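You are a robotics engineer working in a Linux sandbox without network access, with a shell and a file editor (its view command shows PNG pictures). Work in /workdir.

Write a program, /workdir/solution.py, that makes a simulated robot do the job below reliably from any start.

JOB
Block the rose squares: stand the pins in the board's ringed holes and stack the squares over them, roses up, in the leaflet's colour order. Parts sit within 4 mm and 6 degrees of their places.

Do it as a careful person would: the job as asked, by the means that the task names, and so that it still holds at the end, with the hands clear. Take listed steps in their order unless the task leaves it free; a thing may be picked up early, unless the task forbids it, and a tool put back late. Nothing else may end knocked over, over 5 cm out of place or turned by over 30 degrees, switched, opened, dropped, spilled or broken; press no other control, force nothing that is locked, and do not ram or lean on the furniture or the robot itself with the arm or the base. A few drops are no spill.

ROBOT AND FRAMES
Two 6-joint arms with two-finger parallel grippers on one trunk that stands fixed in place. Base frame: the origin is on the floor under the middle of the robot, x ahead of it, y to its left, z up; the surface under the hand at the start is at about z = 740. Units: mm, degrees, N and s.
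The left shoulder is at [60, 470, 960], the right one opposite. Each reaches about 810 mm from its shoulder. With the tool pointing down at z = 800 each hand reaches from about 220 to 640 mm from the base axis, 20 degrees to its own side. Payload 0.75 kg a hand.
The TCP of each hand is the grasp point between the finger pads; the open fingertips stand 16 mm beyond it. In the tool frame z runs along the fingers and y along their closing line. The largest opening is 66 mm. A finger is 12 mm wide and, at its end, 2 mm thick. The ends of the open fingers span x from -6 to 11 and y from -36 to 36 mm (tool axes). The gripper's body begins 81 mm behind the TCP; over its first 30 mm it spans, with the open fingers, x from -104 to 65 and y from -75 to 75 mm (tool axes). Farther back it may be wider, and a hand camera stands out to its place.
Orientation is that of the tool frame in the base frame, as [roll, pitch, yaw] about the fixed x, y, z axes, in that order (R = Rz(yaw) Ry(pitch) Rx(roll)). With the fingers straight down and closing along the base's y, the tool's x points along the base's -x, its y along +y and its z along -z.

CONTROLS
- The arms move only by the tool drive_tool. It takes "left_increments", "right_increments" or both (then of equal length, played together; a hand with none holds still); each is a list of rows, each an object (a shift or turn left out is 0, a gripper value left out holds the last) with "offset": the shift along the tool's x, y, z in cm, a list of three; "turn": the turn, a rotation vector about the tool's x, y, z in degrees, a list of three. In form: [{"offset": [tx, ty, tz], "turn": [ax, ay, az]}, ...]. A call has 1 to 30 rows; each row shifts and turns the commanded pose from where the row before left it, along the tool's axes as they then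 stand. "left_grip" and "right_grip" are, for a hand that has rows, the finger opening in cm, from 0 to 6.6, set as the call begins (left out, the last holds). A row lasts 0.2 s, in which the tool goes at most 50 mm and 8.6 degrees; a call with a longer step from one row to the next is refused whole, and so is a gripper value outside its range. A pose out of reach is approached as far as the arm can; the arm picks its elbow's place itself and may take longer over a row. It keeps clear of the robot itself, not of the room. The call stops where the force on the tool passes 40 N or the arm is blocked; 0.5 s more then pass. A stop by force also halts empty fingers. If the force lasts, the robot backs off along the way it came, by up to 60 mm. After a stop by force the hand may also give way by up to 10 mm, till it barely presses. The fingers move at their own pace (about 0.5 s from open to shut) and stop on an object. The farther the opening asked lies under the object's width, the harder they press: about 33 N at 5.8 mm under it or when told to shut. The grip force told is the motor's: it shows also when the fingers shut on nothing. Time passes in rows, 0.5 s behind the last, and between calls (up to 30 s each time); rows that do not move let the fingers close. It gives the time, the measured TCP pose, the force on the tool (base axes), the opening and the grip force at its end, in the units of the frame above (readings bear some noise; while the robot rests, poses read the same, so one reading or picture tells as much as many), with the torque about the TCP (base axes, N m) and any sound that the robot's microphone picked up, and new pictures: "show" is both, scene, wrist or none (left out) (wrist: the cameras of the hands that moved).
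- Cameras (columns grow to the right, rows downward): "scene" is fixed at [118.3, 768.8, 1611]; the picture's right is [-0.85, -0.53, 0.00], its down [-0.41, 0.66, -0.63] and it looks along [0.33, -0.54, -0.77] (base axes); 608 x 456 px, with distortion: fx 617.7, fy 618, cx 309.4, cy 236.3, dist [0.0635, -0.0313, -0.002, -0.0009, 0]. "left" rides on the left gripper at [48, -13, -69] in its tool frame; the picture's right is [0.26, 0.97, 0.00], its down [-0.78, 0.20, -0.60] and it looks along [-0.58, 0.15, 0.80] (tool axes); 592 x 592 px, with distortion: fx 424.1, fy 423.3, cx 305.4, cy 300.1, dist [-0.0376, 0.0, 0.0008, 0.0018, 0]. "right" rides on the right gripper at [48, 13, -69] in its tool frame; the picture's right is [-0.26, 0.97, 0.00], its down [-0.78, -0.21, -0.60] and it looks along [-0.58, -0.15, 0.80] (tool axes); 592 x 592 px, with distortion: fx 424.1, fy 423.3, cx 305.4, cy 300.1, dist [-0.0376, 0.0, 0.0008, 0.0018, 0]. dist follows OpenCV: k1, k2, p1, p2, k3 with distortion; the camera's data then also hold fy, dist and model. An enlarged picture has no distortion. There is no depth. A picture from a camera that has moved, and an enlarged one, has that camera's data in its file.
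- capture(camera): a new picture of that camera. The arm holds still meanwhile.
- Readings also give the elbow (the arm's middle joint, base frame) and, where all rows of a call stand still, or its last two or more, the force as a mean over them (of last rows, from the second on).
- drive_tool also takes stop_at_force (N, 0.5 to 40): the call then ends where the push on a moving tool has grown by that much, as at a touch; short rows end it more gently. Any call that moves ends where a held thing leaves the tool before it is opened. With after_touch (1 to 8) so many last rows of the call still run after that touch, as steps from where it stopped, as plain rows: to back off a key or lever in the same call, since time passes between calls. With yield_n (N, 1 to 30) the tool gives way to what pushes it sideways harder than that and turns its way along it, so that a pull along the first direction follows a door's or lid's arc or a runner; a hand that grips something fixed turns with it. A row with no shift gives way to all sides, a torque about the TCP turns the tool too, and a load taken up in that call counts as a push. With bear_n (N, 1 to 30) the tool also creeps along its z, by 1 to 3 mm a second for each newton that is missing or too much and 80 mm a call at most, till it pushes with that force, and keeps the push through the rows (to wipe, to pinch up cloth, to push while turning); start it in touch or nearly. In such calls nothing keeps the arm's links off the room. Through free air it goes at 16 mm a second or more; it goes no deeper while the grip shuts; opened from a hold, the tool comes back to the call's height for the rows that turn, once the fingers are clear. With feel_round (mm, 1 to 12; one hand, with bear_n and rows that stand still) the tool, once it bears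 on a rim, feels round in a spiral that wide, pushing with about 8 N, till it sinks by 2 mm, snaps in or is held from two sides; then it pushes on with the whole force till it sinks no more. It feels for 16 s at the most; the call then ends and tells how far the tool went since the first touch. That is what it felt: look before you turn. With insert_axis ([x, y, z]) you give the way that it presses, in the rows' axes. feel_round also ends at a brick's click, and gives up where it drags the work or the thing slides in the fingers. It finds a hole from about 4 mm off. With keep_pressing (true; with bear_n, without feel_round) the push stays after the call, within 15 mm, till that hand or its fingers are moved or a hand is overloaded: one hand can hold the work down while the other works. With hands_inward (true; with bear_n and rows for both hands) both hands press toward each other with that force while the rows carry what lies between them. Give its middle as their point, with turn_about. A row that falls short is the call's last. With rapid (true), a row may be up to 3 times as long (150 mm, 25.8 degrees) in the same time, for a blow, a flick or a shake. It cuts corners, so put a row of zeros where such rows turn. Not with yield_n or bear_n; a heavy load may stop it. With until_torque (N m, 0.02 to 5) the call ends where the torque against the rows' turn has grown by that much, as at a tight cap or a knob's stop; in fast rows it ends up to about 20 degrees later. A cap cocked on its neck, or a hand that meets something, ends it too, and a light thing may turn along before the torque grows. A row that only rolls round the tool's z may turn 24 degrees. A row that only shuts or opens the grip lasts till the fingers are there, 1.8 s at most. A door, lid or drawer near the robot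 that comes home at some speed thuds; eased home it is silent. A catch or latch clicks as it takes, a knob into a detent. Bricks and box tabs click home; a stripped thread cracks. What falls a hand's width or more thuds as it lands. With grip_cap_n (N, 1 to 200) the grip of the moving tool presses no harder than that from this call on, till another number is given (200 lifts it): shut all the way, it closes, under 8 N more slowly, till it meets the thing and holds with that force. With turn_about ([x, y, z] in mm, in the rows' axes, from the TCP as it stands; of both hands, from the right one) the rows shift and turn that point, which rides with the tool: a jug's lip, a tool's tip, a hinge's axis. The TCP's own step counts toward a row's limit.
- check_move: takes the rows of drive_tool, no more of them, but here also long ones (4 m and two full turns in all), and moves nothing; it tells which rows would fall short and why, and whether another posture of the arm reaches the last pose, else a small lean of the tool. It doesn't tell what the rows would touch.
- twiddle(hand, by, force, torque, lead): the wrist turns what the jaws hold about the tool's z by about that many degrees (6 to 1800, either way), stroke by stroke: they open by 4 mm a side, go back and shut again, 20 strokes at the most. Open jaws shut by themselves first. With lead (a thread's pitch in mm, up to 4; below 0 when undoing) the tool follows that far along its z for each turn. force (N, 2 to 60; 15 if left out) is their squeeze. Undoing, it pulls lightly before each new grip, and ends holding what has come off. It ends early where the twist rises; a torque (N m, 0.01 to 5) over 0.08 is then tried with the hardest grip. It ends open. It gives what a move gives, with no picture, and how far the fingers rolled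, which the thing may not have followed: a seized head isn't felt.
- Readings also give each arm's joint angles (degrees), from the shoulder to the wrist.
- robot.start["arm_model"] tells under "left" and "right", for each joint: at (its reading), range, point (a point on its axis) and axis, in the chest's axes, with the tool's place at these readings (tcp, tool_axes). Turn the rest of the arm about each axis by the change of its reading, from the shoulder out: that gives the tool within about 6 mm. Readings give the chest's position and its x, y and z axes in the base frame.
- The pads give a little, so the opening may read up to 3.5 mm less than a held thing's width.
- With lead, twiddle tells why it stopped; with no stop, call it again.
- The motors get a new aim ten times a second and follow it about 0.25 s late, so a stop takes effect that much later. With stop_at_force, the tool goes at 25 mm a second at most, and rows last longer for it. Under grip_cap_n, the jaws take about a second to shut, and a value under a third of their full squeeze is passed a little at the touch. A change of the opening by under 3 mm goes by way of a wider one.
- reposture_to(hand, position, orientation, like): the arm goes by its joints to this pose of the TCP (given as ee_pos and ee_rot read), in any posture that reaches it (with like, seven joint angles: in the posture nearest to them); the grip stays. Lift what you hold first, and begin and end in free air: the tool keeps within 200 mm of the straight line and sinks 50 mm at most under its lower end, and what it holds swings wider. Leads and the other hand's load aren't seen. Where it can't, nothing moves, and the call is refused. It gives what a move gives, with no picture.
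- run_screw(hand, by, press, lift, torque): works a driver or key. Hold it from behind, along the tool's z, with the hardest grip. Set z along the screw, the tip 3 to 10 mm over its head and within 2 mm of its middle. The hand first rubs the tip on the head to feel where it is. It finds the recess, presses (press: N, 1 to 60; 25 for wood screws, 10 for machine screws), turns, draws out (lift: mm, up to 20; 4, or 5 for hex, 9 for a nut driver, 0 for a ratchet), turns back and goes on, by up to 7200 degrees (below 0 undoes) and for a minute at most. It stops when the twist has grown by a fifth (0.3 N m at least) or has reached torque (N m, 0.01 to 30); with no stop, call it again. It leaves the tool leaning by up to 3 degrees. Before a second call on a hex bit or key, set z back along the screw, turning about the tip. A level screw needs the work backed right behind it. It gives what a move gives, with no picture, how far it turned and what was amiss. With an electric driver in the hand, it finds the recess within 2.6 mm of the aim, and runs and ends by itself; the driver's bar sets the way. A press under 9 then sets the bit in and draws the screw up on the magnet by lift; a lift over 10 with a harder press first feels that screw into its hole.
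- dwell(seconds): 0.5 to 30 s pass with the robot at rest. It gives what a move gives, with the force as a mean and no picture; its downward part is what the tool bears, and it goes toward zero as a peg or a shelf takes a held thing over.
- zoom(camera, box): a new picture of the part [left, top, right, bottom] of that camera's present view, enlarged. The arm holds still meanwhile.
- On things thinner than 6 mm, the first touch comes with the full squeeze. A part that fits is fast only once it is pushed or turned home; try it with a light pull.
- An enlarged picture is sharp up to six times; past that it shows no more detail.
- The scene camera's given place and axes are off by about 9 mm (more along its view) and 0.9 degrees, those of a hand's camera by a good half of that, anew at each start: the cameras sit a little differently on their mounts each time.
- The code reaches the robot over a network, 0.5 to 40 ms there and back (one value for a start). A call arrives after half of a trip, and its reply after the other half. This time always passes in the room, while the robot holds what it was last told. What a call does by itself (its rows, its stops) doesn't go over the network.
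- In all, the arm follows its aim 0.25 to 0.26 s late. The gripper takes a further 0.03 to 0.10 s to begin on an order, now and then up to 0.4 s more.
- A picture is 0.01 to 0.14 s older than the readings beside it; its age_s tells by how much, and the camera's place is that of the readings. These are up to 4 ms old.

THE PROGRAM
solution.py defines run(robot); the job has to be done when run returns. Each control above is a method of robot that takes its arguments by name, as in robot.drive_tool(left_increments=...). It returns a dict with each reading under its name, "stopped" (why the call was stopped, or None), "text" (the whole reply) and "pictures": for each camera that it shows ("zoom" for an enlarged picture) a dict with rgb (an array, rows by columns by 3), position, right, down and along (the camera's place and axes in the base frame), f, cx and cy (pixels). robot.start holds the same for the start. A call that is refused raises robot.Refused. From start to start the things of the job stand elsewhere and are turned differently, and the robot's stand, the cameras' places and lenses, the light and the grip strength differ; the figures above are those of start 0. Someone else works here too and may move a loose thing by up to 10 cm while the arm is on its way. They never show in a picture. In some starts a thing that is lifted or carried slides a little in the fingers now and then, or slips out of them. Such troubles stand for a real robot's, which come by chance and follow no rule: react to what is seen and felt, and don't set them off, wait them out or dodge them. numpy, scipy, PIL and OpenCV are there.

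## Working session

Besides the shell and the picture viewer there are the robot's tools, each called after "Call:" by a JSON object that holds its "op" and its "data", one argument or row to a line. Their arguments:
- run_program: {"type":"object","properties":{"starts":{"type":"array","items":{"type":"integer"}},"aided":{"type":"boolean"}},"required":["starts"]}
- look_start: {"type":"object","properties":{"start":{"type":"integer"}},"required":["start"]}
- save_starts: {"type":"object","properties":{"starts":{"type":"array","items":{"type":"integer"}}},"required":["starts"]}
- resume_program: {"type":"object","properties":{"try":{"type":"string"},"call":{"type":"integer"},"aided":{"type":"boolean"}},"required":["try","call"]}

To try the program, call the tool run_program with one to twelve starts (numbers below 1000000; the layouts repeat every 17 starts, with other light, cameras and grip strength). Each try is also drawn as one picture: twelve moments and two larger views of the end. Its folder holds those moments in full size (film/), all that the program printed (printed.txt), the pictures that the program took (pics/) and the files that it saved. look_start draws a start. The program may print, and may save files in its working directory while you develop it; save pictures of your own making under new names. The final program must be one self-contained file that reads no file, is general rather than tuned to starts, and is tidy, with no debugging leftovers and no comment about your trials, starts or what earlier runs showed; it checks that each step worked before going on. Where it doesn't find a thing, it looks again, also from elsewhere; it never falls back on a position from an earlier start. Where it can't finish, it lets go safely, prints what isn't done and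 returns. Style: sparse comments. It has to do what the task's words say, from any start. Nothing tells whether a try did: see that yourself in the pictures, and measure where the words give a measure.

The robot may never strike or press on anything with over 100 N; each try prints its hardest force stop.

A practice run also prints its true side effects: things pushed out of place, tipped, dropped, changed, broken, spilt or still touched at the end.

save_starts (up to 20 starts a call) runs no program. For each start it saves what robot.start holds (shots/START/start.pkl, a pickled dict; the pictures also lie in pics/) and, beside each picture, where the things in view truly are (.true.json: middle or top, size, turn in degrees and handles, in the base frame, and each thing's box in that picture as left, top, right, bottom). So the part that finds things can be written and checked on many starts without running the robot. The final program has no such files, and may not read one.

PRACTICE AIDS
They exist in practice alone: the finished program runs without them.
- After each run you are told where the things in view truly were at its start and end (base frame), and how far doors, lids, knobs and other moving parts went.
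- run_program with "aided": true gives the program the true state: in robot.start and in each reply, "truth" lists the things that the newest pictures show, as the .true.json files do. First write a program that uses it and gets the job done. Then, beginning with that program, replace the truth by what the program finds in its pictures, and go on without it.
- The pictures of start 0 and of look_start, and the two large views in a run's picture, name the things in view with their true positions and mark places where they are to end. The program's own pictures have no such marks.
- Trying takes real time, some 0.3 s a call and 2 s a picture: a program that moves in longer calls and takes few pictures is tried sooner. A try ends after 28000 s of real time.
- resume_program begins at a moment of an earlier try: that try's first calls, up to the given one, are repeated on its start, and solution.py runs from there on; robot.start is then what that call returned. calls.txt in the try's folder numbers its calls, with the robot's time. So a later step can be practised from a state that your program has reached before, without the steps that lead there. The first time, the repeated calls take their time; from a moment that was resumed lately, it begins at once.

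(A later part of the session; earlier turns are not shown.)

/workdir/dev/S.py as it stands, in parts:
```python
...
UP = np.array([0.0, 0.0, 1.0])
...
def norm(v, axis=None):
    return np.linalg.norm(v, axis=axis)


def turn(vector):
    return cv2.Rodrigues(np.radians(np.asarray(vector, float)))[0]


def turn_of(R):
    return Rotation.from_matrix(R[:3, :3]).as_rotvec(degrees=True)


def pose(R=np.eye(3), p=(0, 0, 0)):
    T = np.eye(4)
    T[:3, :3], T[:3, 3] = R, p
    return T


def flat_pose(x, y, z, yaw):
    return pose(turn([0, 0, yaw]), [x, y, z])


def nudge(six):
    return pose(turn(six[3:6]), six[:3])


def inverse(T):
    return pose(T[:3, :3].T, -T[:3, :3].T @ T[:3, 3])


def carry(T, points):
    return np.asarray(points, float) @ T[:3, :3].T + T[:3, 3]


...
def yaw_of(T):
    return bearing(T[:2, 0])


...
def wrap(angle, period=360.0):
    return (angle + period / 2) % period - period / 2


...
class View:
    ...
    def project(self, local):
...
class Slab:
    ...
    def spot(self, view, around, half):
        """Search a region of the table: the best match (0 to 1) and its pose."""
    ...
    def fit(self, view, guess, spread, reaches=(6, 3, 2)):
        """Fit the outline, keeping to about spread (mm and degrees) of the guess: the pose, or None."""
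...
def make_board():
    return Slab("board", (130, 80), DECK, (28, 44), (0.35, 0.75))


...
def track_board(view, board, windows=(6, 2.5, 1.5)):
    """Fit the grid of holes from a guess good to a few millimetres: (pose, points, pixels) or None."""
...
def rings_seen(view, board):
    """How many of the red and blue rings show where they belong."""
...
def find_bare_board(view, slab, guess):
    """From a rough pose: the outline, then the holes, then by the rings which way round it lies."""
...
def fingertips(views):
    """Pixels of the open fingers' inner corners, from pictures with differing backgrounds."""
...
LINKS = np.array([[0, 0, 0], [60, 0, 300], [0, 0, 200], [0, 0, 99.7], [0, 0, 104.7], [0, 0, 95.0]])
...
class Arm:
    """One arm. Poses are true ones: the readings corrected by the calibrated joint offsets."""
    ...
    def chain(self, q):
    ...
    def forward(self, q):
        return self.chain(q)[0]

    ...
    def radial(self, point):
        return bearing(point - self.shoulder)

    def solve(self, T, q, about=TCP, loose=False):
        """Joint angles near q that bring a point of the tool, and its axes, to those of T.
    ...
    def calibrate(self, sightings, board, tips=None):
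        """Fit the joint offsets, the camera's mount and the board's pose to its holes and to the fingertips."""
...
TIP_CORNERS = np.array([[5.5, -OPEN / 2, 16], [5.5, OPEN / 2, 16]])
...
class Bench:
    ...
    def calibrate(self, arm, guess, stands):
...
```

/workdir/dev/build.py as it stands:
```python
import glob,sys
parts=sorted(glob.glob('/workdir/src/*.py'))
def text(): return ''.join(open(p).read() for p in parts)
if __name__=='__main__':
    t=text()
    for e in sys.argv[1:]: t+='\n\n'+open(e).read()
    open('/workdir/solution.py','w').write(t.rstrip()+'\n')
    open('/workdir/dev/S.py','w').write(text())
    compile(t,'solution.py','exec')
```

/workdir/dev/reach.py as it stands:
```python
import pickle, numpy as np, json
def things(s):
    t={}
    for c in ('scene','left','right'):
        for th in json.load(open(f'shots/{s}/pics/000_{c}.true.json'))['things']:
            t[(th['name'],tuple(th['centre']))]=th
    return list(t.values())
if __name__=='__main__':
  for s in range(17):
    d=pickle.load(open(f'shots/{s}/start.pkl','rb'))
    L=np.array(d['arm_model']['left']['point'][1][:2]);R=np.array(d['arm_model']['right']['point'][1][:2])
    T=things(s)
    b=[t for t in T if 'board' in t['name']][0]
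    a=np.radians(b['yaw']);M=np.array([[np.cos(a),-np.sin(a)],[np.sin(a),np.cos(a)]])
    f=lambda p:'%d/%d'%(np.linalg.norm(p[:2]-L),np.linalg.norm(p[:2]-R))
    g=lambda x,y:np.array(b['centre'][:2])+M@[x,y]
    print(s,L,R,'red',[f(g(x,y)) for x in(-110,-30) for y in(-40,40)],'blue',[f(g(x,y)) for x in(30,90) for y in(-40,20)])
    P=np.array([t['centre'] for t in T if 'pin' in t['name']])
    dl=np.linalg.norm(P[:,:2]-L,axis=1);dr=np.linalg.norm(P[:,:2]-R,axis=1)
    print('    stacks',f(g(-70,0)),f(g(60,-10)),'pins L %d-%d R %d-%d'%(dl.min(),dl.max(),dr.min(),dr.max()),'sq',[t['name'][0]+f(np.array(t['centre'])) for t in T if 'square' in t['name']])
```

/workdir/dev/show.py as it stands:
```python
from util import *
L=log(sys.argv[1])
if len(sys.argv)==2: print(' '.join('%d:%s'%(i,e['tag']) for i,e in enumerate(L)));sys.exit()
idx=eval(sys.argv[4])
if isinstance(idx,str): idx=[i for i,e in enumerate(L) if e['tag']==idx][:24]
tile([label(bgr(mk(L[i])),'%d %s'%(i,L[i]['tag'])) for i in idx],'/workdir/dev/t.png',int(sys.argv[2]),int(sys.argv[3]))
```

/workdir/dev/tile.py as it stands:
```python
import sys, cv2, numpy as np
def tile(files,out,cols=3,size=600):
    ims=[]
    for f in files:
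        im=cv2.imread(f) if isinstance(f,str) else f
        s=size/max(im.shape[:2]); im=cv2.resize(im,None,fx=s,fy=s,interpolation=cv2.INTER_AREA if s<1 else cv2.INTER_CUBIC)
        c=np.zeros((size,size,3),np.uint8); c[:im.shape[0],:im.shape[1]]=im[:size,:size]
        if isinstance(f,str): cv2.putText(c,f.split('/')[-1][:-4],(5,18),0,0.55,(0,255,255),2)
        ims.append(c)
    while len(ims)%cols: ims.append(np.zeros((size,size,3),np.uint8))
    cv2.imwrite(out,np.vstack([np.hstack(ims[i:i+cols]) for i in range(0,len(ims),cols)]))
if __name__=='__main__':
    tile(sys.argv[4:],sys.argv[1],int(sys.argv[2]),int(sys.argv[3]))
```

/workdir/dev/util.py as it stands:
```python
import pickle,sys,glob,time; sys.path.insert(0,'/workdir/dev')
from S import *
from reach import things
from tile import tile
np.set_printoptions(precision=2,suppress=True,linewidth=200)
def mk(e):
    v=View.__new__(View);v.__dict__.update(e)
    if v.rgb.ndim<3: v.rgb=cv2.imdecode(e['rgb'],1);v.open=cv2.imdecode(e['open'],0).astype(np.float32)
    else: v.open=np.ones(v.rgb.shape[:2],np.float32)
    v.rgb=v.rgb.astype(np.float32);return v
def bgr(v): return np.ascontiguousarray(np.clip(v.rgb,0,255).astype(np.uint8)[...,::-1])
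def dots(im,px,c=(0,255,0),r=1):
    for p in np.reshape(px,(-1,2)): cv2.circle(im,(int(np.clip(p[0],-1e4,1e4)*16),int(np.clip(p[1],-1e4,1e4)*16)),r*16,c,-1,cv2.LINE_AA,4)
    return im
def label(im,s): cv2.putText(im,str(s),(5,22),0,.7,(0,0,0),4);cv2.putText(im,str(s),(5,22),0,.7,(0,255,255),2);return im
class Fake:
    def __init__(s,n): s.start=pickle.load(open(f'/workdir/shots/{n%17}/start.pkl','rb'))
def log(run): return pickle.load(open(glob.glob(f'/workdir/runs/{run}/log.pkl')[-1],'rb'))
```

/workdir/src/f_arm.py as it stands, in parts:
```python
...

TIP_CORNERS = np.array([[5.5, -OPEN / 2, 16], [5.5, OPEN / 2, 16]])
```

View /workdir/dev/t.png

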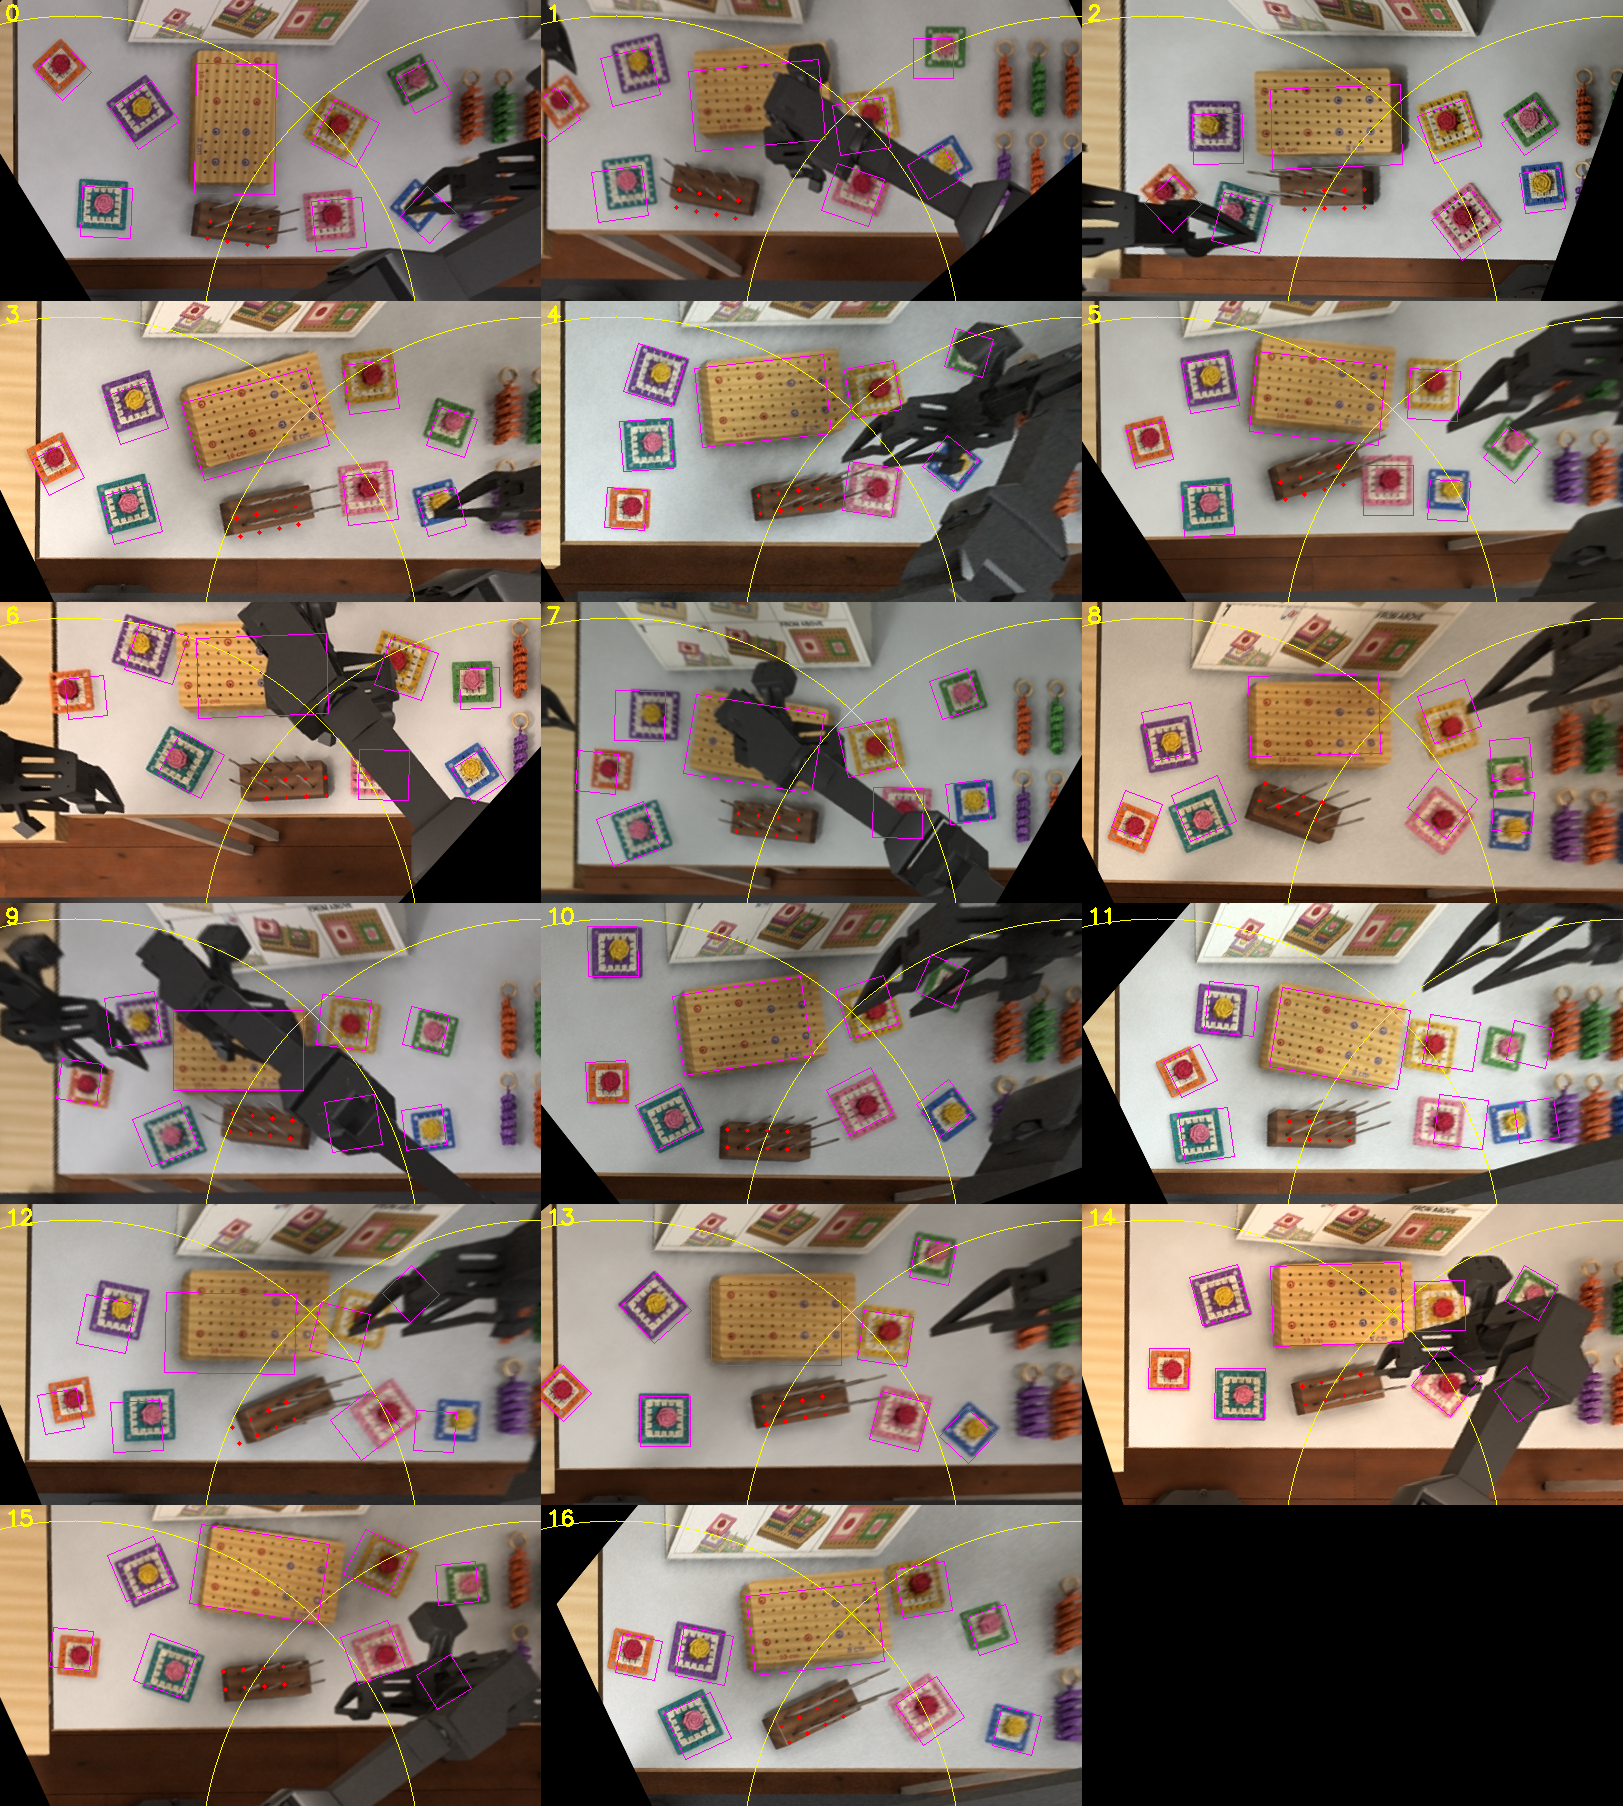

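```bash
cd /workdir && sed -i 's/TIP_CORNERS = np.array(\[\[5.5, -OPEN \/ 2, 16\], \[5.5, OPEN \/ 2, 16\]\])/TIP_CORNERS = np.array([[8.6, -OPEN \/ 2, 16], [8.6, OPEN \/ 2, 16]])/' src/f_arm.py && python3 dev/build.py && cat runs/011_start2/printed.txt; python3 dev/show.py 011_start2; python3 dev/show.py 011_start2 5 330 "range(0,15)"
```

```text
left 8 hand-eye only: rms 0.55 [ -1.07  -2.8  -10.41] tips at z16 [  7.82 -33.07   7.1   33.45]
   off [-0.    0.6  -1.1   0.48 -3.12  1.55] mount [ -2.18  -1.04 -10.41] rms 0.60 [543.21 110.88 740.86]
right 5 hand-eye only: rms 0.17 [  1.96  -0.71 -12.87] tips at z16 [  8.14 -31.72   8.77  34.75]
   off [ 0.   -0.28  0.18 -0.04 -0.16 -0.51] mount [  1.42   2.36 -11.25] rms 0.30 [528.83 114.01 742.76]
waists 0.6465803678424371 -1.0183292093526284 board [539.13 105.45 740.86] -87.51594719420324 fix [0. 0. 0.]
[]
pin block scene [  66. -187.] True [  61.1 -189.9   -2. ] 14.7 (np.int64(44), np.int64(101))
teal scene [22.  6.] True [15.7 -4.9 -0.7] 0.1 (np.int64(154), np.int64(168))
Traceback (most recent call last):
  File "solution.py", line 813, in run
    t=min([t for t in T0 if t['name'][-5:] in('block','quare')],key=lambda t:norm(t['centre'][:2]-th.pose[:2,3]));e0=th.pose[:2,3]-t['centre'][:2]
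  File "solution.py", line 813, in <lambda>
    t=min([t for t in T0 if t['name'][-5:] in('block','quare')],key=lambda t:norm(t['centre'][:2]-th.pose[:2,3]));e0=th.pose[:2,3]-t['centre'][:2]
                                                                                                  ~~~~~~~^^^^^^
TypeError: 'NoneType' object is not subscriptable
0:cal 1:cal 2:cal 3:cal 4:cal 5:cal 6:cal 7:cal 8:cal 9:cal 10:cal 11:cal 12:cal 13:scene 14:pin block 15:teal
```

View /workdir/dev/t.png

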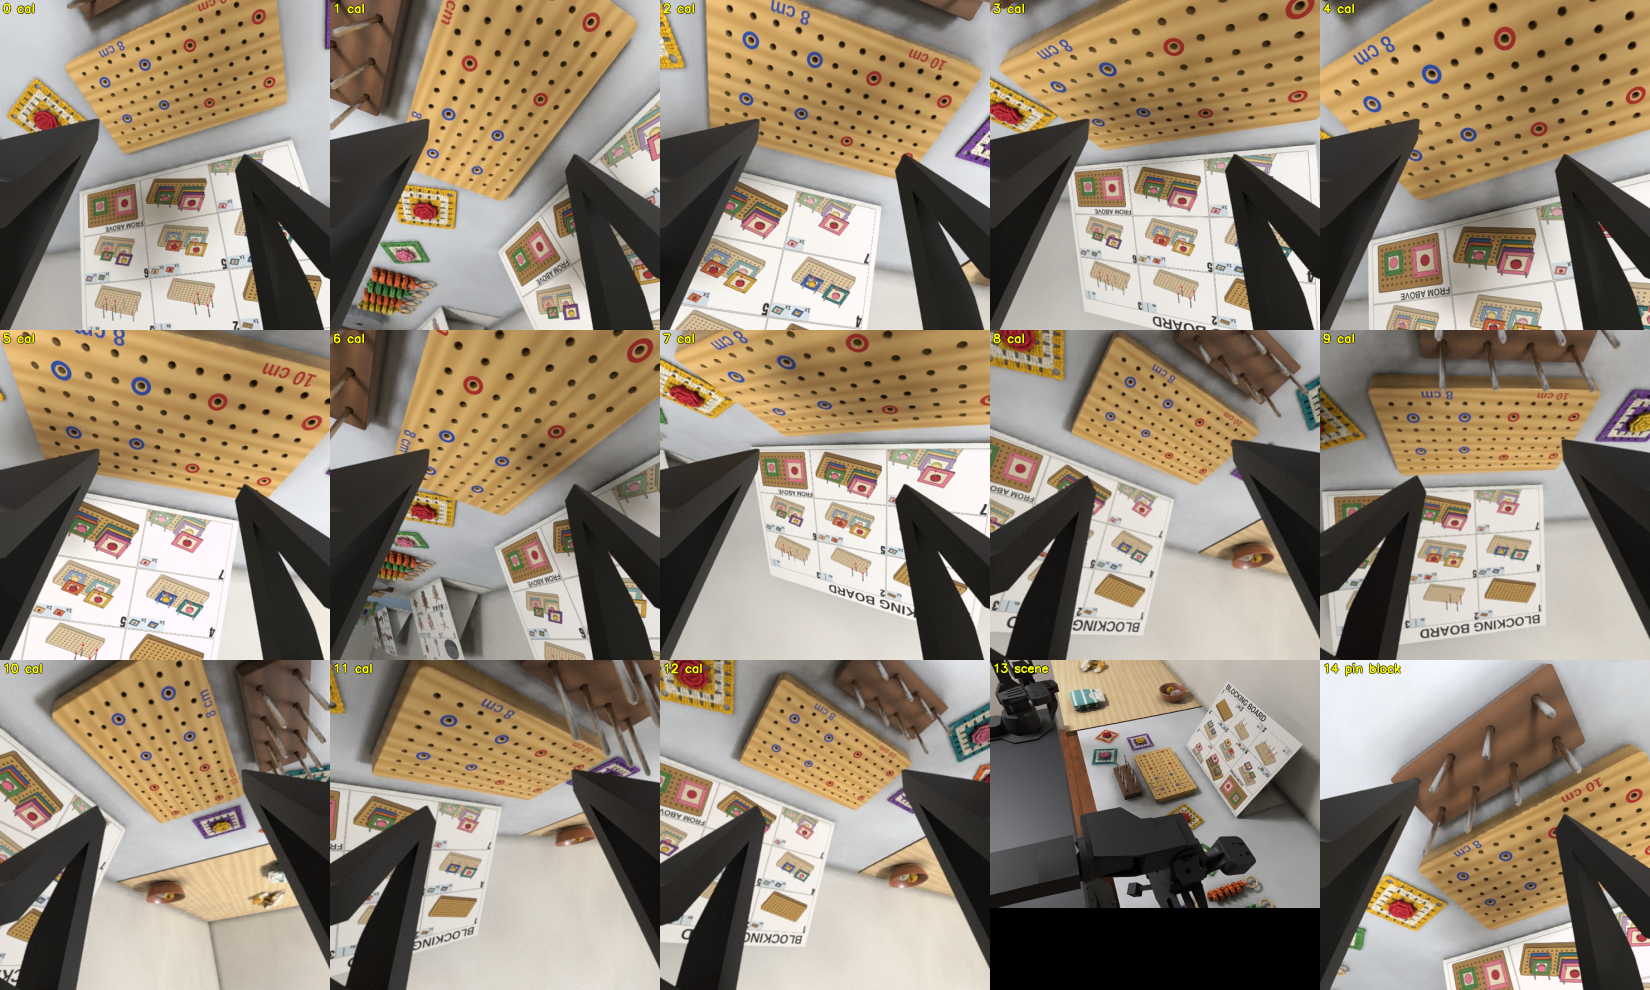

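```bash
cd /workdir && cat > dev/a11.py <<'E'
from util import *
for run,s in(('011_start2',2),('011_start6',6)):
    L=log(run);tb=[t for t in things(s) if 'board' in t['name']][0];print(run,tb['centre'],tb['yaw'])
    for side in('left','right'):
        arm=Arm(Fake(s),side)
        import json
        V=[mk(e) for e in L if e['tag']=='cal' and e['side']==side]
        arm.camera.first.K=V[0].K;arm.camera.first.dist=V[0].dist
        slab=make_board();board=flat_pose(*tb['centre'][:2],740,tb['yaw']);S=[]
        for v in V:
            v.pose=arm.forward(v.q_read+arm.offsets)@arm.mount
            rough=board if S else slab.spot(v,board[:3,3],(260,260))[1]
            o=slab.fit(v,rough,(20,20,15,4,4,10),(15,10,6,4))
            f=find_bare_board(v,slab,rough);g=track_board(v,board)
            d=lambda f:None if not f else ((f[0][:3,3]-board[:3,3]).round(1),len(f[1]),int(rings_seen(v,f[0])))
            print(side,'outline',None if o is None else (o[:3,3]-board[:3,3]).round(1),slab.support[:2],'bare',d(f),'track',d(g))
            f=f or (g if g and rings_seen(v,g[0])>=3 else None)
            if f: S.append((v,*f[1:]));board,e=arm.calibrate(S,f[0]);print('     rms %.2f'%e,board[:3,3])
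        board,e=arm.calibrate(S,board,fingertips(V));print(side,len(S),'final',e,arm.offsets,(inverse(arm.told_mount)@arm.mount)[:3,3],board[:3,3],'radial err',norm((board[:3,3]-arm.shoulder)[:2])-norm(tb['centre'][:2]-arm.shoulder[:2]),'bearing err',arm.radial(board[:3,3])-arm.radial(np.array(tb['centre'])),'yaw err',wrap(yaw_of(board)-tb['yaw']))
E
python3 dev/a11.py 2>&1 | sed 's/np.int64//g; s/array//g'
```

```text
011_start2 [528.0, 113.0, 752.0] -88.0
left outline [  4.7  16.8 -12.7] ((105), (105)) bare (([  3. ,  16.3, -10.2]), 76, 8) track (([  3.4,  -3.6, -11.2]), 71, 0)
     rms 0.11 [545.68 108.97 739.95]
left outline [-3.6 -5.4 -0.6] ((75), (78)) bare (([-4. , -5.1,  0.4]), 68, 7) track (([-4. , -5.1,  0.4]), 68, 7)
     rms 0.11 [540.97 108.8  739.84]
left outline [ 3.8  1.3 -2.5] ((88), (92)) bare (([ 1.1,  1.5, -0.3]), 72, 8) track (([ 1.1,  1.5, -0.3]), 72, 8)
     rms 0.16 [542.24 109.64 740.05]
left outline None ((62), (63)) bare None track (([-1.6,  1.5,  0.9]), 69, 8)
     rms 0.18 [541.6  110.92 740.29]
left outline None ((51), (50)) bare None track (([-0.1,  0.1, -0.3]), 65, 7)
     rms 0.19 [541.73 110.87 741.71]
left outline [ 0.9  0.1 -1.5] ((70), (70)) bare (([ 0.1, -0.1, -0.4]), 70, 8) track (([ 0.1, -0.1, -0.4]), 70, 8)
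     rms 0.21 [541.27 111.2  740.66]
left outline None ((63), (64)) bare None track (([-0.6, -0.5, -0.1]), 63, 7)
     rms 0.26 [541.57 110.41 742.13]
left outline None ((56), (58)) bare None track (([ 1.7,  2.3, -0.3]), 46, 6)
     rms 0.55 [542.15 111.81 738.97]
left 8 final 0.5524344964137985 [-0.    0.54 -0.87  0.47 -3.06  1.51] [ -1.35  -3.79 -10.02] [541.63 112.22 738.18] radial err 11.356599368377942 bearing err 0.7303126195470853 yaw err 1.1217468297727464
right outline [ 10.3  10.4 -10.6] ((109), (110)) bare (([ 8.2,  8.6, -7. ]), 77, 7) track (([ 8.2,  8.6, -7. ]), 77, 7)
     rms 0.11 [534.29 116.26 739.72]
right outline [ 8.  -6.1  1.5] ((100), (106)) bare (([ 5.4, -5.8,  3.4]), 75, 8) track None
     rms 0.12 [527.84 112.65 739.49]
right outline [ 1.7  0.5 -0.6] ((102), (101)) bare (([1.6, 0.1, 0.5]), 77, 8) track (([1.6, 0.2, 0.5]), 77, 8)
     rms 0.12 [527.3  112.94 739.37]
right outline [ 2.5  1.4 -1.7] ((99), (109)) bare (([-0.2,  0.4,  0.3]), 55, 7) track (([-0.2,  0.4,  0.3]), 55, 7)
     rms 0.14 [526.19 112.81 740.1 ]
right outline [ 3.6  2.7 -5.4] ((111), (117)) bare (([ 0.2, -0.4, -0. ]), 79, 8) track (([ 0.2, -0.4, -0. ]), 79, 8)
     rms 0.17 [526.6  112.73 740.05]
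right 5 final 0.22522982834913763 [ 0.   -0.13  0.01 -0.04  0.08 -0.6 ] [  0.5   -0.46 -12.  ] [527.72 112.38 740.  ] radial err -0.6556272464511039 bearing err -0.012976683697687008 yaw err 0.03948007513386642
011_start6 [634.0, 97.0, 752.0] -88.0
left outline [ 5.  -4.6 -1.9] ((100), (102)) bare (([ 3.8, -4.8,  0.3]), 69, 7) track (([ 3.8, -4.8,  0.3]), 69, 7)
     rms 0.11 [629.53 106.04 739.79]
left outline [ 3.9 -4.7 -1.3] ((77), (80)) bare (([ 3.4, -2.4,  0.5]), 69, 7) track (([ 3.4, -2.4,  0.5]), 69, 7)
     rms 0.11 [630.47 101.94 739.58]
left outline [ 2.  -0.1 -1.4] ((78), (79)) bare (([ 0.5, -0.1,  0.1]), 68, 7) track (([ 0.5, -0.1,  0.1]), 68, 7)
     rms 0.10 [631.23 101.34 739.72]
left outline None ((60), (60)) bare None track (([-0.3,  0.8,  0.6]), 66, 8)
     rms 0.16 [630.59 102.62 739.31]
left outline None ((46), (50)) bare None track (([ 0.2, -0. , -0.1]), 63, 7)
     rms 0.15 [630.53 102.63 739.06]
left outline [ 1.1  0.6 -1.1] ((59), (60)) bare (([0. , 0.4, 0.1]), 62, 6) track (([0. , 0.4, 0.1]), 62, 6)
     rms 0.19 [630.05 102.51 739.08]
left outline None ((60), (60)) bare None track (([ 0.3, -0.2, -0.1]), 63, 7)
     rms 0.19 [630.24 102.06 739.25]
left outline None ((59), (59)) bare None track (([ 0.6, -0.1, -0.2]), 54, 7)
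     rms 0.20 [630.46 102.19 739.65]
left 8 final 0.20423751144957797 [ 0.    0.29 -0.46 -1.14  1.97 -0.01] [-4.85  3.91 -2.9 ] [630.82 102.05 740.23] radial err -5.406698205614134 bearing err 0.21095091011321898 yaw err 0.5991931487123736
right outline [-3.5  8.5  1.3] ((111), (113)) bare (([-6.4,  6.9,  4.7]), 76, 8) track None
     rms 0.10 [643.04  76.65 739.99]
right outline [ 15.9   2.9 -10.3] ((94), (114)) bare None track None
right outline [ -0.2   1.7 -11.1] ((99), (102)) bare (([-1.9, -0.9, -8. ]), 71, 8) track None
     rms 0.11 [634.43  88.04 739.96]
right outline [ 4.1  5.5 -3.1] ((95), (111)) bare (([-0.4,  1.1, -0. ]), 48, 8) track (([-0.4,  1.1, -0. ]), 48, 8)
     rms 0.12 [635.48  88.6  740.17]
right outline [ 2.5  1.2 -3.8] ((118), (120)) bare (([-0.4, -0.2,  0. ]), 77, 8) track (([-0.4, -0.2,  0. ]), 77, 8)
     rms 0.14 [634.11  88.78 740.25]
right 4 final 0.1540489681076838 [ 0.   -0.04  0.41 -2.48  1.42 -5.89] [-0.3   2.75  1.39] [634.    88.5  740.54] radial err -5.955497232206085 bearing err -0.4327258728011074 yaw err -0.09769833083032609
```

```bash
cd /workdir && cat > dev/a12.py <<'E'
from util import *
for run,s in(('011_start2',2),('011_start6',6)):
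    L=log(run);tb=[t for t in things(s) if 'board' in t['name']][0];print(run,tb['centre'],tb['yaw'])
    for side in('left','right'):
        arm=Arm(Fake(s),side)
        V=[mk(e) for e in L if e['tag']=='cal' and e['side']==side]
        slab=make_board();B=board=flat_pose(*tb['centre'][:2],740,tb['yaw']);S=[];P=[]
        for v in V:
            v.pose=arm.forward(v.q_read+arm.offsets)@arm.mount
            rough=board if S else slab.spot(v,board[:3,3],(260,260))[1]
            f=find_bare_board(v,slab,rough);g=track_board(v,board)
            f=f or (g if g and rings_seen(v,g[0])>=3 else None)
            if f: S.append((v,*f[1:]));P.append(B@inverse(f[0])@v.pose);board,e=arm.calibrate(S,f[0])
        arm.calibrate(S,board,fingertips(V))
        # per-view joint offsets with the truth board and fitted mount
        for (v,_,_),C in zip(S,P):
            q=arm.solve(C@inverse(arm.mount),v.q_read)
            print(side,v.q_read.round(0),(q-v.q_read).round(2))
        def f(x):
            M=arm.told_mount@nudge(x[6:12]);r=[]
            for (v,_,_),C in zip(S,P):
                E=inverse(B)@arm.forward(v.q_read+x[:6])@M@inverse(C)@B
                r+=[*E[:3,3],*(turn_of(E)*3)]
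            return np.r_[r,x*.01]
        o=least_squares(f,np.zeros(12));print('  fixed board',o.x.round(2));print(o.fun[:-12].reshape(-1,6).round(1))
E
python3 dev/a12.py 2>&1 | sed 's/np.int64//g; s/array//g'
```

```text
011_start2 [528.0, 113.0, 752.0] -88.0
left [38. 34. 52. -0. 91.  2.] [ 0.64 -2.78  4.5   0.59 -5.19  0.92]
left [ 33.  44.  48.   1.  89. -43.] [ 0.57 -3.72  6.65  0.65 -6.73  0.77]
left [43. 45. 45. -5. 89. 46.] [ 0.64 -2.75  4.77  0.79 -5.2   1.19]
left [ 37.  22. 101.  -2.  30.   0.] [ 0.92 -1.29  1.76 -0.41 -3.76  2.17]
left [37. 47. 51. -1. 80. -1.] [ 0.65 -2.81  5.05  0.64 -5.73  0.97]
left [ 46.  35.  76. -17.  59.  50.] [ 0.81 -1.42  2.04  0.52 -3.59  1.49]
left [ 28.  33.  79.  16.  58. -53.] [ 0.55 -2.09  3.47  0.84 -5.17  0.32]
left [ 37.  18. 116. -13.   4.  12.] [ 0.8  -1.2   1.57 -0.8  -3.66  2.52]
  fixed board [  0.66  -2.59   2.65   0.69  -3.66   1.26  -1.09 -10.33  -4.75   0.28   0.32  -0.1 ]
[[-0.2 -0.9 -0.4  0.1  0.4  0.1]
 [ 0.4  1.9  1.6 -0.   0.9  0.1]
 [ 1.8  1.   1.5  0.5  0.  -0.2]
 [-0.9 -1.  -2.1  0.1 -0.5 -0.1]
 [ 0.9  1.   1.9  0.2  0.6  0.1]
 [-0.7  0.6 -0.9  0.4 -0.5 -0.6]
 [ 1.4 -1.2 -0.7 -0.5  0.6  0.4]
 [-1.   0.7 -1.7  0.2 -0.1  0.3]]
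right [53. 36. 48. -1. 78.  3.] [ 0.03  0.2  -0.75 -0.07  0.59 -0.53]
right [ 66.  46.  45. -20.  69.  49.] [-0.03  0.56 -1.47  0.19  1.   -0.86]
right [ 41.  43.  48.  16.  71. -43.] [ 0.   -0.01 -0.23 -0.    0.19 -0.56]
right [53. 28. 93. -3. 19.  4.] [ 0.16  0.04 -0.4  -0.73  0.46  0.32]
right [54. 26. 62. -1. 72.  3.] [ 0.02  0.14 -0.53 -0.04  0.42 -0.54]
  fixed board [ -0.03   0.08  -0.31   0.02   0.2    0.18   0.6    0.15 -12.4    0.38  -0.08  -0.48]
[[-0.3 -0.1 -0.3 -0.   0.  -0.1]
 [ 0.3 -0.  -0.1  0.3  0.1 -0. ]
 [ 0.2  0.   0.1  0.1 -0.2 -0.1]
 [-0.1  0.1  0.3  0.   0.1  0.3]
 [-0.1 -0.1  0.   0.  -0.1 -0.1]]
011_start6 [634.0, 97.0, 752.0] -88.0
left [33. 36. 52. -1. 80.  2.] [ 0.04  1.92 -3.34 -0.96  3.23 -0.66]
left [ 23.  46.  49.  15.  72. -52.] [ 0.27  1.95 -3.51 -1.23  3.24  0.04]
left [ 45.  49.  46. -16.  72.  56.] [-0.05  1.83 -3.4  -0.79  3.17 -1.14]
left [33. 33. 82.  0. 33.  2.] [ 0.02  1.35 -2.29 -0.56  2.76 -1.01]
left [33. 49. 50.  1. 62.  0.] [ 0.08  2.03 -3.77 -0.91  3.59 -0.59]
left [ 42.  51.  45. -14.  67.  47.] [ 0.01  2.14 -4.03 -0.69  3.57 -1.14]
left [ 25.  49.  50.  16.  65. -47.] [ 0.2   1.86 -3.38 -1.14  3.23 -0.12]
left [33. 29. 97. -2.  7.  3.] [ 0.08  1.13 -1.9   0.68  2.53 -2.16]
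  fixed board [ 0.2   1.29 -1.72 -1.14  2.02  1.31 -3.61  7.16 -3.12  0.25 -1.03  1.21]
[[ 0.8  0.5 -0.   0.1 -0.1  0.2]
 [-0.3 -0.7 -0.4 -0.1  0.3 -0.2]
 [ 0.1 -0.7 -0.5  0.1 -0.4  0.2]
 [ 0.2  0.4  1.   0.2  0.2  0.2]
 [-0.1 -0.1 -0.4  0.3  0.   0. ]
 [-0.8 -0.5 -0.4  0.4 -0.3  0.1]
 [-0.3 -0.5 -0.5  0.   0.5  0. ]
 [-0.2  0.4  1.4  0.2  0.4 -0.1]]
right [48. 39. 48. -1. 69.  3.] [ 0.67  1.62 -2.28 -2.81  2.37 -5.35]
right [ 30.  47.  44.  26.  66. -45.] [ 0.71  1.92 -3.26 -3.    2.86 -4.54]
right [46. 35. 81. -1. 22. 10.] [ 0.57  1.1  -1.42 -2.98  2.03 -5.16]
right [48. 37. 42.  1. 79.  9.] [ 0.71  1.92 -2.81 -2.83  2.58 -5.3 ]
  fixed board [ 0.56  1.21 -1.11 -2.42  1.62 -3.37 -1.57  5.82  1.47 -0.61  0.77 -1.84]
[[-0.3  0.1  0.1 -0.2  0.1  0.1]
 [ 0.  -0.1 -0.4  0.6  0.4  0.2]
 [ 0.  -0.1  0.3 -0.3  0.1 -0.3]
 [ 0.4  0.  -0.  -0.3 -0.   0.2]]
```

```bash
cd /workdir && cat > dev/a13.py <<'E'
from util import *
import S as SS
D=[]
for run,s in(('011_start2',2),('011_start6',6)):
    L=log(run);tb=[t for t in things(s) if 'board' in t['name']][0]
    for side in('left','right'):
        arm=Arm(Fake(s),side)
        V=[mk(e) for e in L if e['tag']=='cal' and e['side']==side]
        slab=make_board();B=board=flat_pose(*tb['centre'][:2],740,tb['yaw']);S=[];P=[]
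        for v in V:
            v.pose=arm.forward(v.q_read+arm.offsets)@arm.mount
            rough=board if S else slab.spot(v,board[:3,3],(260,260))[1]
            f=find_bare_board(v,slab,rough);g=track_board(v,board)
            f=f or (g if g and rings_seen(v,g[0])>=3 else None)
            if f: S.append((v,*f[1:]));P.append(B@inverse(f[0])@v.pose);board,e=arm.calibrate(S,f[0])
        D.append((run,side,s,B,[(v.q_read,p,x) for v,p,x in S],fingertips(V),P))
pickle.dump(D,open('dev/cal.pkl','wb'))
E
python3 dev/a13.py; cat > dev/a14.py <<'E'
from util import *
import S as SS
D=pickle.load(open('dev/cal.pkl','rb'));L0=SS.LINKS.copy()
def levers(arm,q):
    T,axes,points=arm.chain(q);return -np.einsum("ij,ij->i",np.cross(carry(T,[0,0,-110])-points,UP),axes)
for run,side,s,B,S,tips,P in D:
    arm=Arm(Fake(s),side);lens=arm.camera.first;sh=arm.shoulder.copy();print(run,side)
    def model(x,kind):
        r=[];off=x[:6];M=arm.told_mount@nudge(x[6:12]);e=x[12:];SS.LINKS[:]=L0;arm.shoulder=sh.copy();b=B@nudge(np.r_[x[-4:-1],0,0,x[-1]])
        if 'base' in kind: arm.shoulder=sh+e[:3]*3
        if 'link' in kind: SS.LINKS[1,2]+=e[3]*3;SS.LINKS[2,2]+=e[4]*3;SS.LINKS[4,2]+=e[5]*3
        for q,p,px in S:
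            qq=q+off
            if 'flex' in kind: qq=qq+levers(arm,q)*np.r_[0,e[6]/300,e[7]/300,e[8]/100,e[8]/100,0]
            if 'gain' in kind: qq=qq+q*e[9:15]/60
            if 'play' in kind: qq=qq+np.tanh(levers(arm,q)/3)*np.r_[0,0,0,e[15],e[16],0]
            T=arm.forward(qq)
            if 'tilt' in kind: T=pose(p=sh)@pose(turn([e[17],e[18],0]))@pose(p=-sh)@T
            l=carry(inverse(T@M)@b,p);r.append(((lens.project(l)-px)*l[:,2:]/lens.K[0,0]).ravel()*3/len(p)**.5)
        l=carry(inverse(M),TIP_CORNERS);r.append(((lens.project(l)-tips)*l[:,2:]/lens.K[0,0]).ravel()*1.5)
        return np.concatenate(r)
    for kind in('none','base','link','flex','gain','play','tilt'):
        o=least_squares(lambda x:np.r_[model(x,kind),x[:6]*.03,x[6:9]*.05,x[9:12]*.5,x[12:-4]*.05,x[-4:]*1.],np.zeros(35),max_nfev=25)
        e=o.x[12:-4];print('  %5s %.2f'%(kind,norm(model(o.x,kind))/3/len(S)**.5),o.x[:6].round(1),o.x[6:12].round(1),e[abs(e)>1e-4].round(1),o.x[-4:].round(1))
E
python3 dev/a14.py
```

```text
011_start2 left
   none 0.84 [ 0.7  0.3 -0.6  0.5 -2.7  1.7] [ -0.9  -4.6 -10.4   0.1   0.2  -0.5] [] [ 4.8  5.7 -1.9  0.5]
   base 0.55 [ 1.1  0.6 -0.9  0.5 -3.1  1.5] [ -1.3  -3.8 -10.1   0.2   0.3  -0.5] [-2.2  3.4  0.8] [ 0.  0. -0.  0.]
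   link 0.52 [ 0.7 -0.1 -0.3  0.5 -3.4  1.2] [-1.6 -3.4 -9.7  0.4  0.3 -0.4] [-2.9 -1.7 -1.7] [ 0.1  0.1 -0.2  0.2]
   flex 0.75 [ 0.7 -1.4  3.2  0.6 -3.   1.2] [ -1.2  -3.9 -13.5   0.1   0.4  -0.4] [ 0.7 -2.7 -1.7] [ 1.7  2.  -0.   0.1]
   gain 0.61 [-0.6 -1.3  0.6  0.5 -3.5  1.3] [ -0.9  -5.1 -11.5  -0.5   0.1  -0.5] [2.2 1.1 0.3 1.  0.6 0.7] [ 0.6  0.7 -0.2  0.1]
   play 0.79 [ 0.8 -0.4  0.3  0.5 -2.8  1.7] [-1.1 -4.7 -9.3  0.2  0.3 -0.5] [ 0.1 -0.3] [ 3.6  4.3 -1.5  0.6]
   tilt 0.87 [ 0.8 -3.9 -0.4  0.5 -2.4  2.1] [-0.7 -5.4 -9.7 -0.3  0.  -0.6] [2.6 3. ] [ 4.   4.8 -1.8  0.7]
011_start2 right
   none 0.23 [ 0.  -0.1  0.  -0.   0.  -0.6] [  0.5  -0.5 -11.7   0.3  -0.5   0.2] [] [ 0.2 -0.2  0.   0.1]
   base 0.23 [-0.  -0.1  0.  -0.   0.1 -0.6] [  0.5  -0.5 -12.    0.3  -0.5   0.2] [-0.   0.3 -0. ] [0. 0. 0. 0.]
   link 0.21 [ 0.   0.  -0.1 -0.   0.2 -0.6] [  0.4  -0.6 -12.    0.3  -0.4   0.2] [ 0.4  0.1 -0.1] [-0.1  0.1  0.   0. ]
   flex 0.22 [ 0.  -0.1  0.2 -0.   0.1 -0.6] [  0.5  -0.5 -11.5   0.4  -0.5   0.2] [-0.  -0.2  0.1] [ 0.1 -0.1 -0.   0.1]
   gain 0.20 [-0.2 -0.3 -0.8 -0.  -0.2 -0.7] [  0.5  -0.4 -11.5   0.4  -0.5   0.2] [0.3 0.5 0.5 0.2 0.5 0. ] [ 0.1 -0.1 -0.   0.1]
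   play 0.20 [-0.  -0.  -0.1 -0.   0.  -0.6] [  0.4  -0.2 -12.1   0.4  -0.4   0.2] [-0.1  0. ] [ 0.   0.  -0.   0.1]
   tilt 0.22 [-0.  -0.4  0.1 -0.   0.  -0.9] [  0.7  -0.6 -11.6   0.3  -0.6   0.2] [-0.   0.3] [ 0.2 -0.2  0.   0.2]
011_start6 left
   none 0.37 [ 0.2  0.2 -0.3 -1.2  1.6 -0.3] [-5.   4.1 -1.9  0.1  0.1 -0.1] [] [-1.9 -2.7  0.5  0.2]
   base 0.20 [ 0.6  0.3 -0.5 -1.1  2.  -0. ] [-4.8  3.9 -2.9  0.   0.  -0.1] [ 2.3  0.2 -0.1] [ 0. -0.  0.  0.]
   link 0.24 [ 0.2  0.3 -0.6 -1.1  2.1 -0.1] [-4.8  3.8 -2.4 -0.   0.  -0.2] [0.8 0.8 0.5] [-0.1 -0.2 -0.1  0.3]
   flex 0.32 [ 0.2  2.2 -1.3 -1.2  1.8 -0.2] [-5.   4.  -2.   0.   0.1 -0.1] [-0.8  0.2 -0.2] [-0.6 -0.9 -0.3  0.3]
   gain 0.22 [ 0.5  1.  -2.5 -1.1  1.5 -0.1] [-5.1  4.7 -2.7  0.4  0.1 -0.1] [-0.5  0.3  0.7  0.4  0.5 -0.3] [-0.1 -0.2 -0.1  0.3]
   play 0.39 [ 0.2  0.4 -0.6 -1.2  1.2 -0.3] [-4.8  4.5 -2.3  0.2  0.1 -0.1] [-0.1  0.4] [-1.6 -2.3  0.5  0.2]
   tilt 0.35 [ 0.2  3.7 -0.8 -1.2  1.4 -0.2] [-5.3  5.2 -3.   0.6  0.3  0. ] [-1.9 -2.5] [-1.2 -1.7  0.5  0.3]
011_start6 right
   none 0.34 [ 0.5  1.  -0.9 -2.3  1.6 -5.8] [ 0.5  2.3  1.9 -0.8 -0.7 -0. ] [] [ 0.4 -0.5 -0.2 -0. ]
   base 0.15 [ 0.  -0.2  0.6 -2.5  1.4 -6. ] [-0.3  2.8  1.4 -0.5 -0.3  0.1] [ 0.3  2.7 -0.6] [ 0. -0.  0.  0.]
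   link 0.15 [ 0.4 -0.1  0.6 -2.5  1.4 -5.9] [-0.4  2.5  1.2 -0.8 -0.3  0.1] [1.7 0.5 1.5] [ 0.  -0.  -0.   0.3]
   flex 0.30 [ 0.5  2.2 -3.  -2.4  1.7 -5.9] [ 0.2  2.5  1.8 -0.7 -0.6  0. ] [-0.6  1.8 -0. ] [ 0.4 -0.4 -0.2  0.1]
   gain 0.20 [ 1.   1.4 -0.3 -2.4  2.  -5.6] [ 0.3  3.2  1.5 -0.3 -0.7 -0. ] [-0.6 -0.8 -0.7  0.1 -0.8 -0.2] [ 0.1 -0.1 -0.1 -0.1]
   play 0.32 [ 0.5  1.  -1.  -2.4  1.2 -5.8] [ 0.5  2.4  1.8 -0.8 -0.7 -0. ] [-0.   0.4] [ 0.4 -0.4 -0.2 -0.1]
   tilt 0.22 [ 0.7  3.3 -0.9 -2.4  1.2 -4.8] [-0.5  3.2  1.3 -0.4 -0.2  0.1] [ 1.  -2.2] [ 0.2 -0.2 -0.1 -0.3]
```

```bash
cd /workdir && sed -i 's/^for run,side,s,B,S,tips,P in D:/for run,side,s,B,S,tips,P in D[:1]:\n    S=S[:7]/' dev/a14.py && python3 dev/a14.py; sed -n 1,40p runs/011_start2/calls.txt | cut -c1-220
```

```text
011_start2 left
   none 0.79 [ 0.6  1.  -1.5  0.7 -1.9  1. ] [ -1.1  -5.  -13.9  -0.4   0.2  -0.4] [] [ 3.5  4.3 -0.9 -0.1]
   base 0.31 [ 0.2  0.5 -1.2  0.6 -2.7  0.6] [ -1.8  -3.9 -10.5   0.1   0.4  -0.4] [-4.   1.3 -0.4] [ 0.  0.  0. -0.]
   link 0.36 [ 0.6  0.6 -1.   0.6 -2.9  0.8] [ -1.7  -3.9 -10.7   0.2   0.3  -0.4] [-2.5 -1.6 -2.2] [ 0.2  0.2  0.2 -0.2]
   flex 0.70 [ 0.6 -2.2 -0.5  0.6 -2.3  1.1] [ -1.   -4.7 -14.   -0.3   0.1  -0.4] [1.3 0.1 0.2] [ 1.5  1.8  0.2 -0.1]
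   gain 0.45 [-0.7 -1.1  1.4  0.6 -2.1  1. ] [ -1.3  -5.4 -11.   -0.5   0.2  -0.5] [ 2.1  0.6 -0.5  0.  -0.3  0.5] [ 0.4  0.6  0.3 -0.1]
   play 0.71 [ 0.6  0.5 -0.9  0.7 -1.8  1.1] [ -0.9  -5.3 -12.5  -0.5   0.1  -0.5] [ 0.3 -0.2] [ 2.6  3.2 -0.8  0.1]
   tilt 0.71 [ 0.5 -4.7 -1.4  0.6 -1.4  0.2] [ -1.4  -5.9 -12.5  -0.8   0.3  -0.5] [2.8 4.6] [ 2.6  3.2 -0.9 -0.6]
1 2.0 s reposture_to
2 3.4 s reposture_to
3 3.4 s capture
4 6.9 s reposture_to
5 7.9 s dwell
6 7.9 s capture
7 10.4 s reposture_to
8 11.4 s dwell
9 11.4 s capture
10 13.8 s reposture_to
11 14.8 s dwell
12 14.8 s capture
13 17.2 s reposture_to
14 18.2 s dwell
15 18.3 s capture
16 20.6 s reposture_to
17 21.6 s dwell
18 21.6 s capture
19 23.6 s reposture_to
20 24.6 s dwell
21 24.6 s capture
22 27.2 s reposture_to
23 28.2 s dwell
24 28.2 s capture
25 30.6 s reposture_to
26 31.6 s dwell
27 31.6 s capture
28 35.1 s reposture_to
29 37.2 s reposture_to
30 38.2 s dwell
31 38.2 s capture
32 40.5 s reposture_to
33 41.5 s dwell
34 41.6 s capture
35 43.9 s reposture_to
36 45.0 s dwell
37 45.0 s capture
38 47.2 s reposture_to
39 48.3 s dwell
40 48.3 s capture
```

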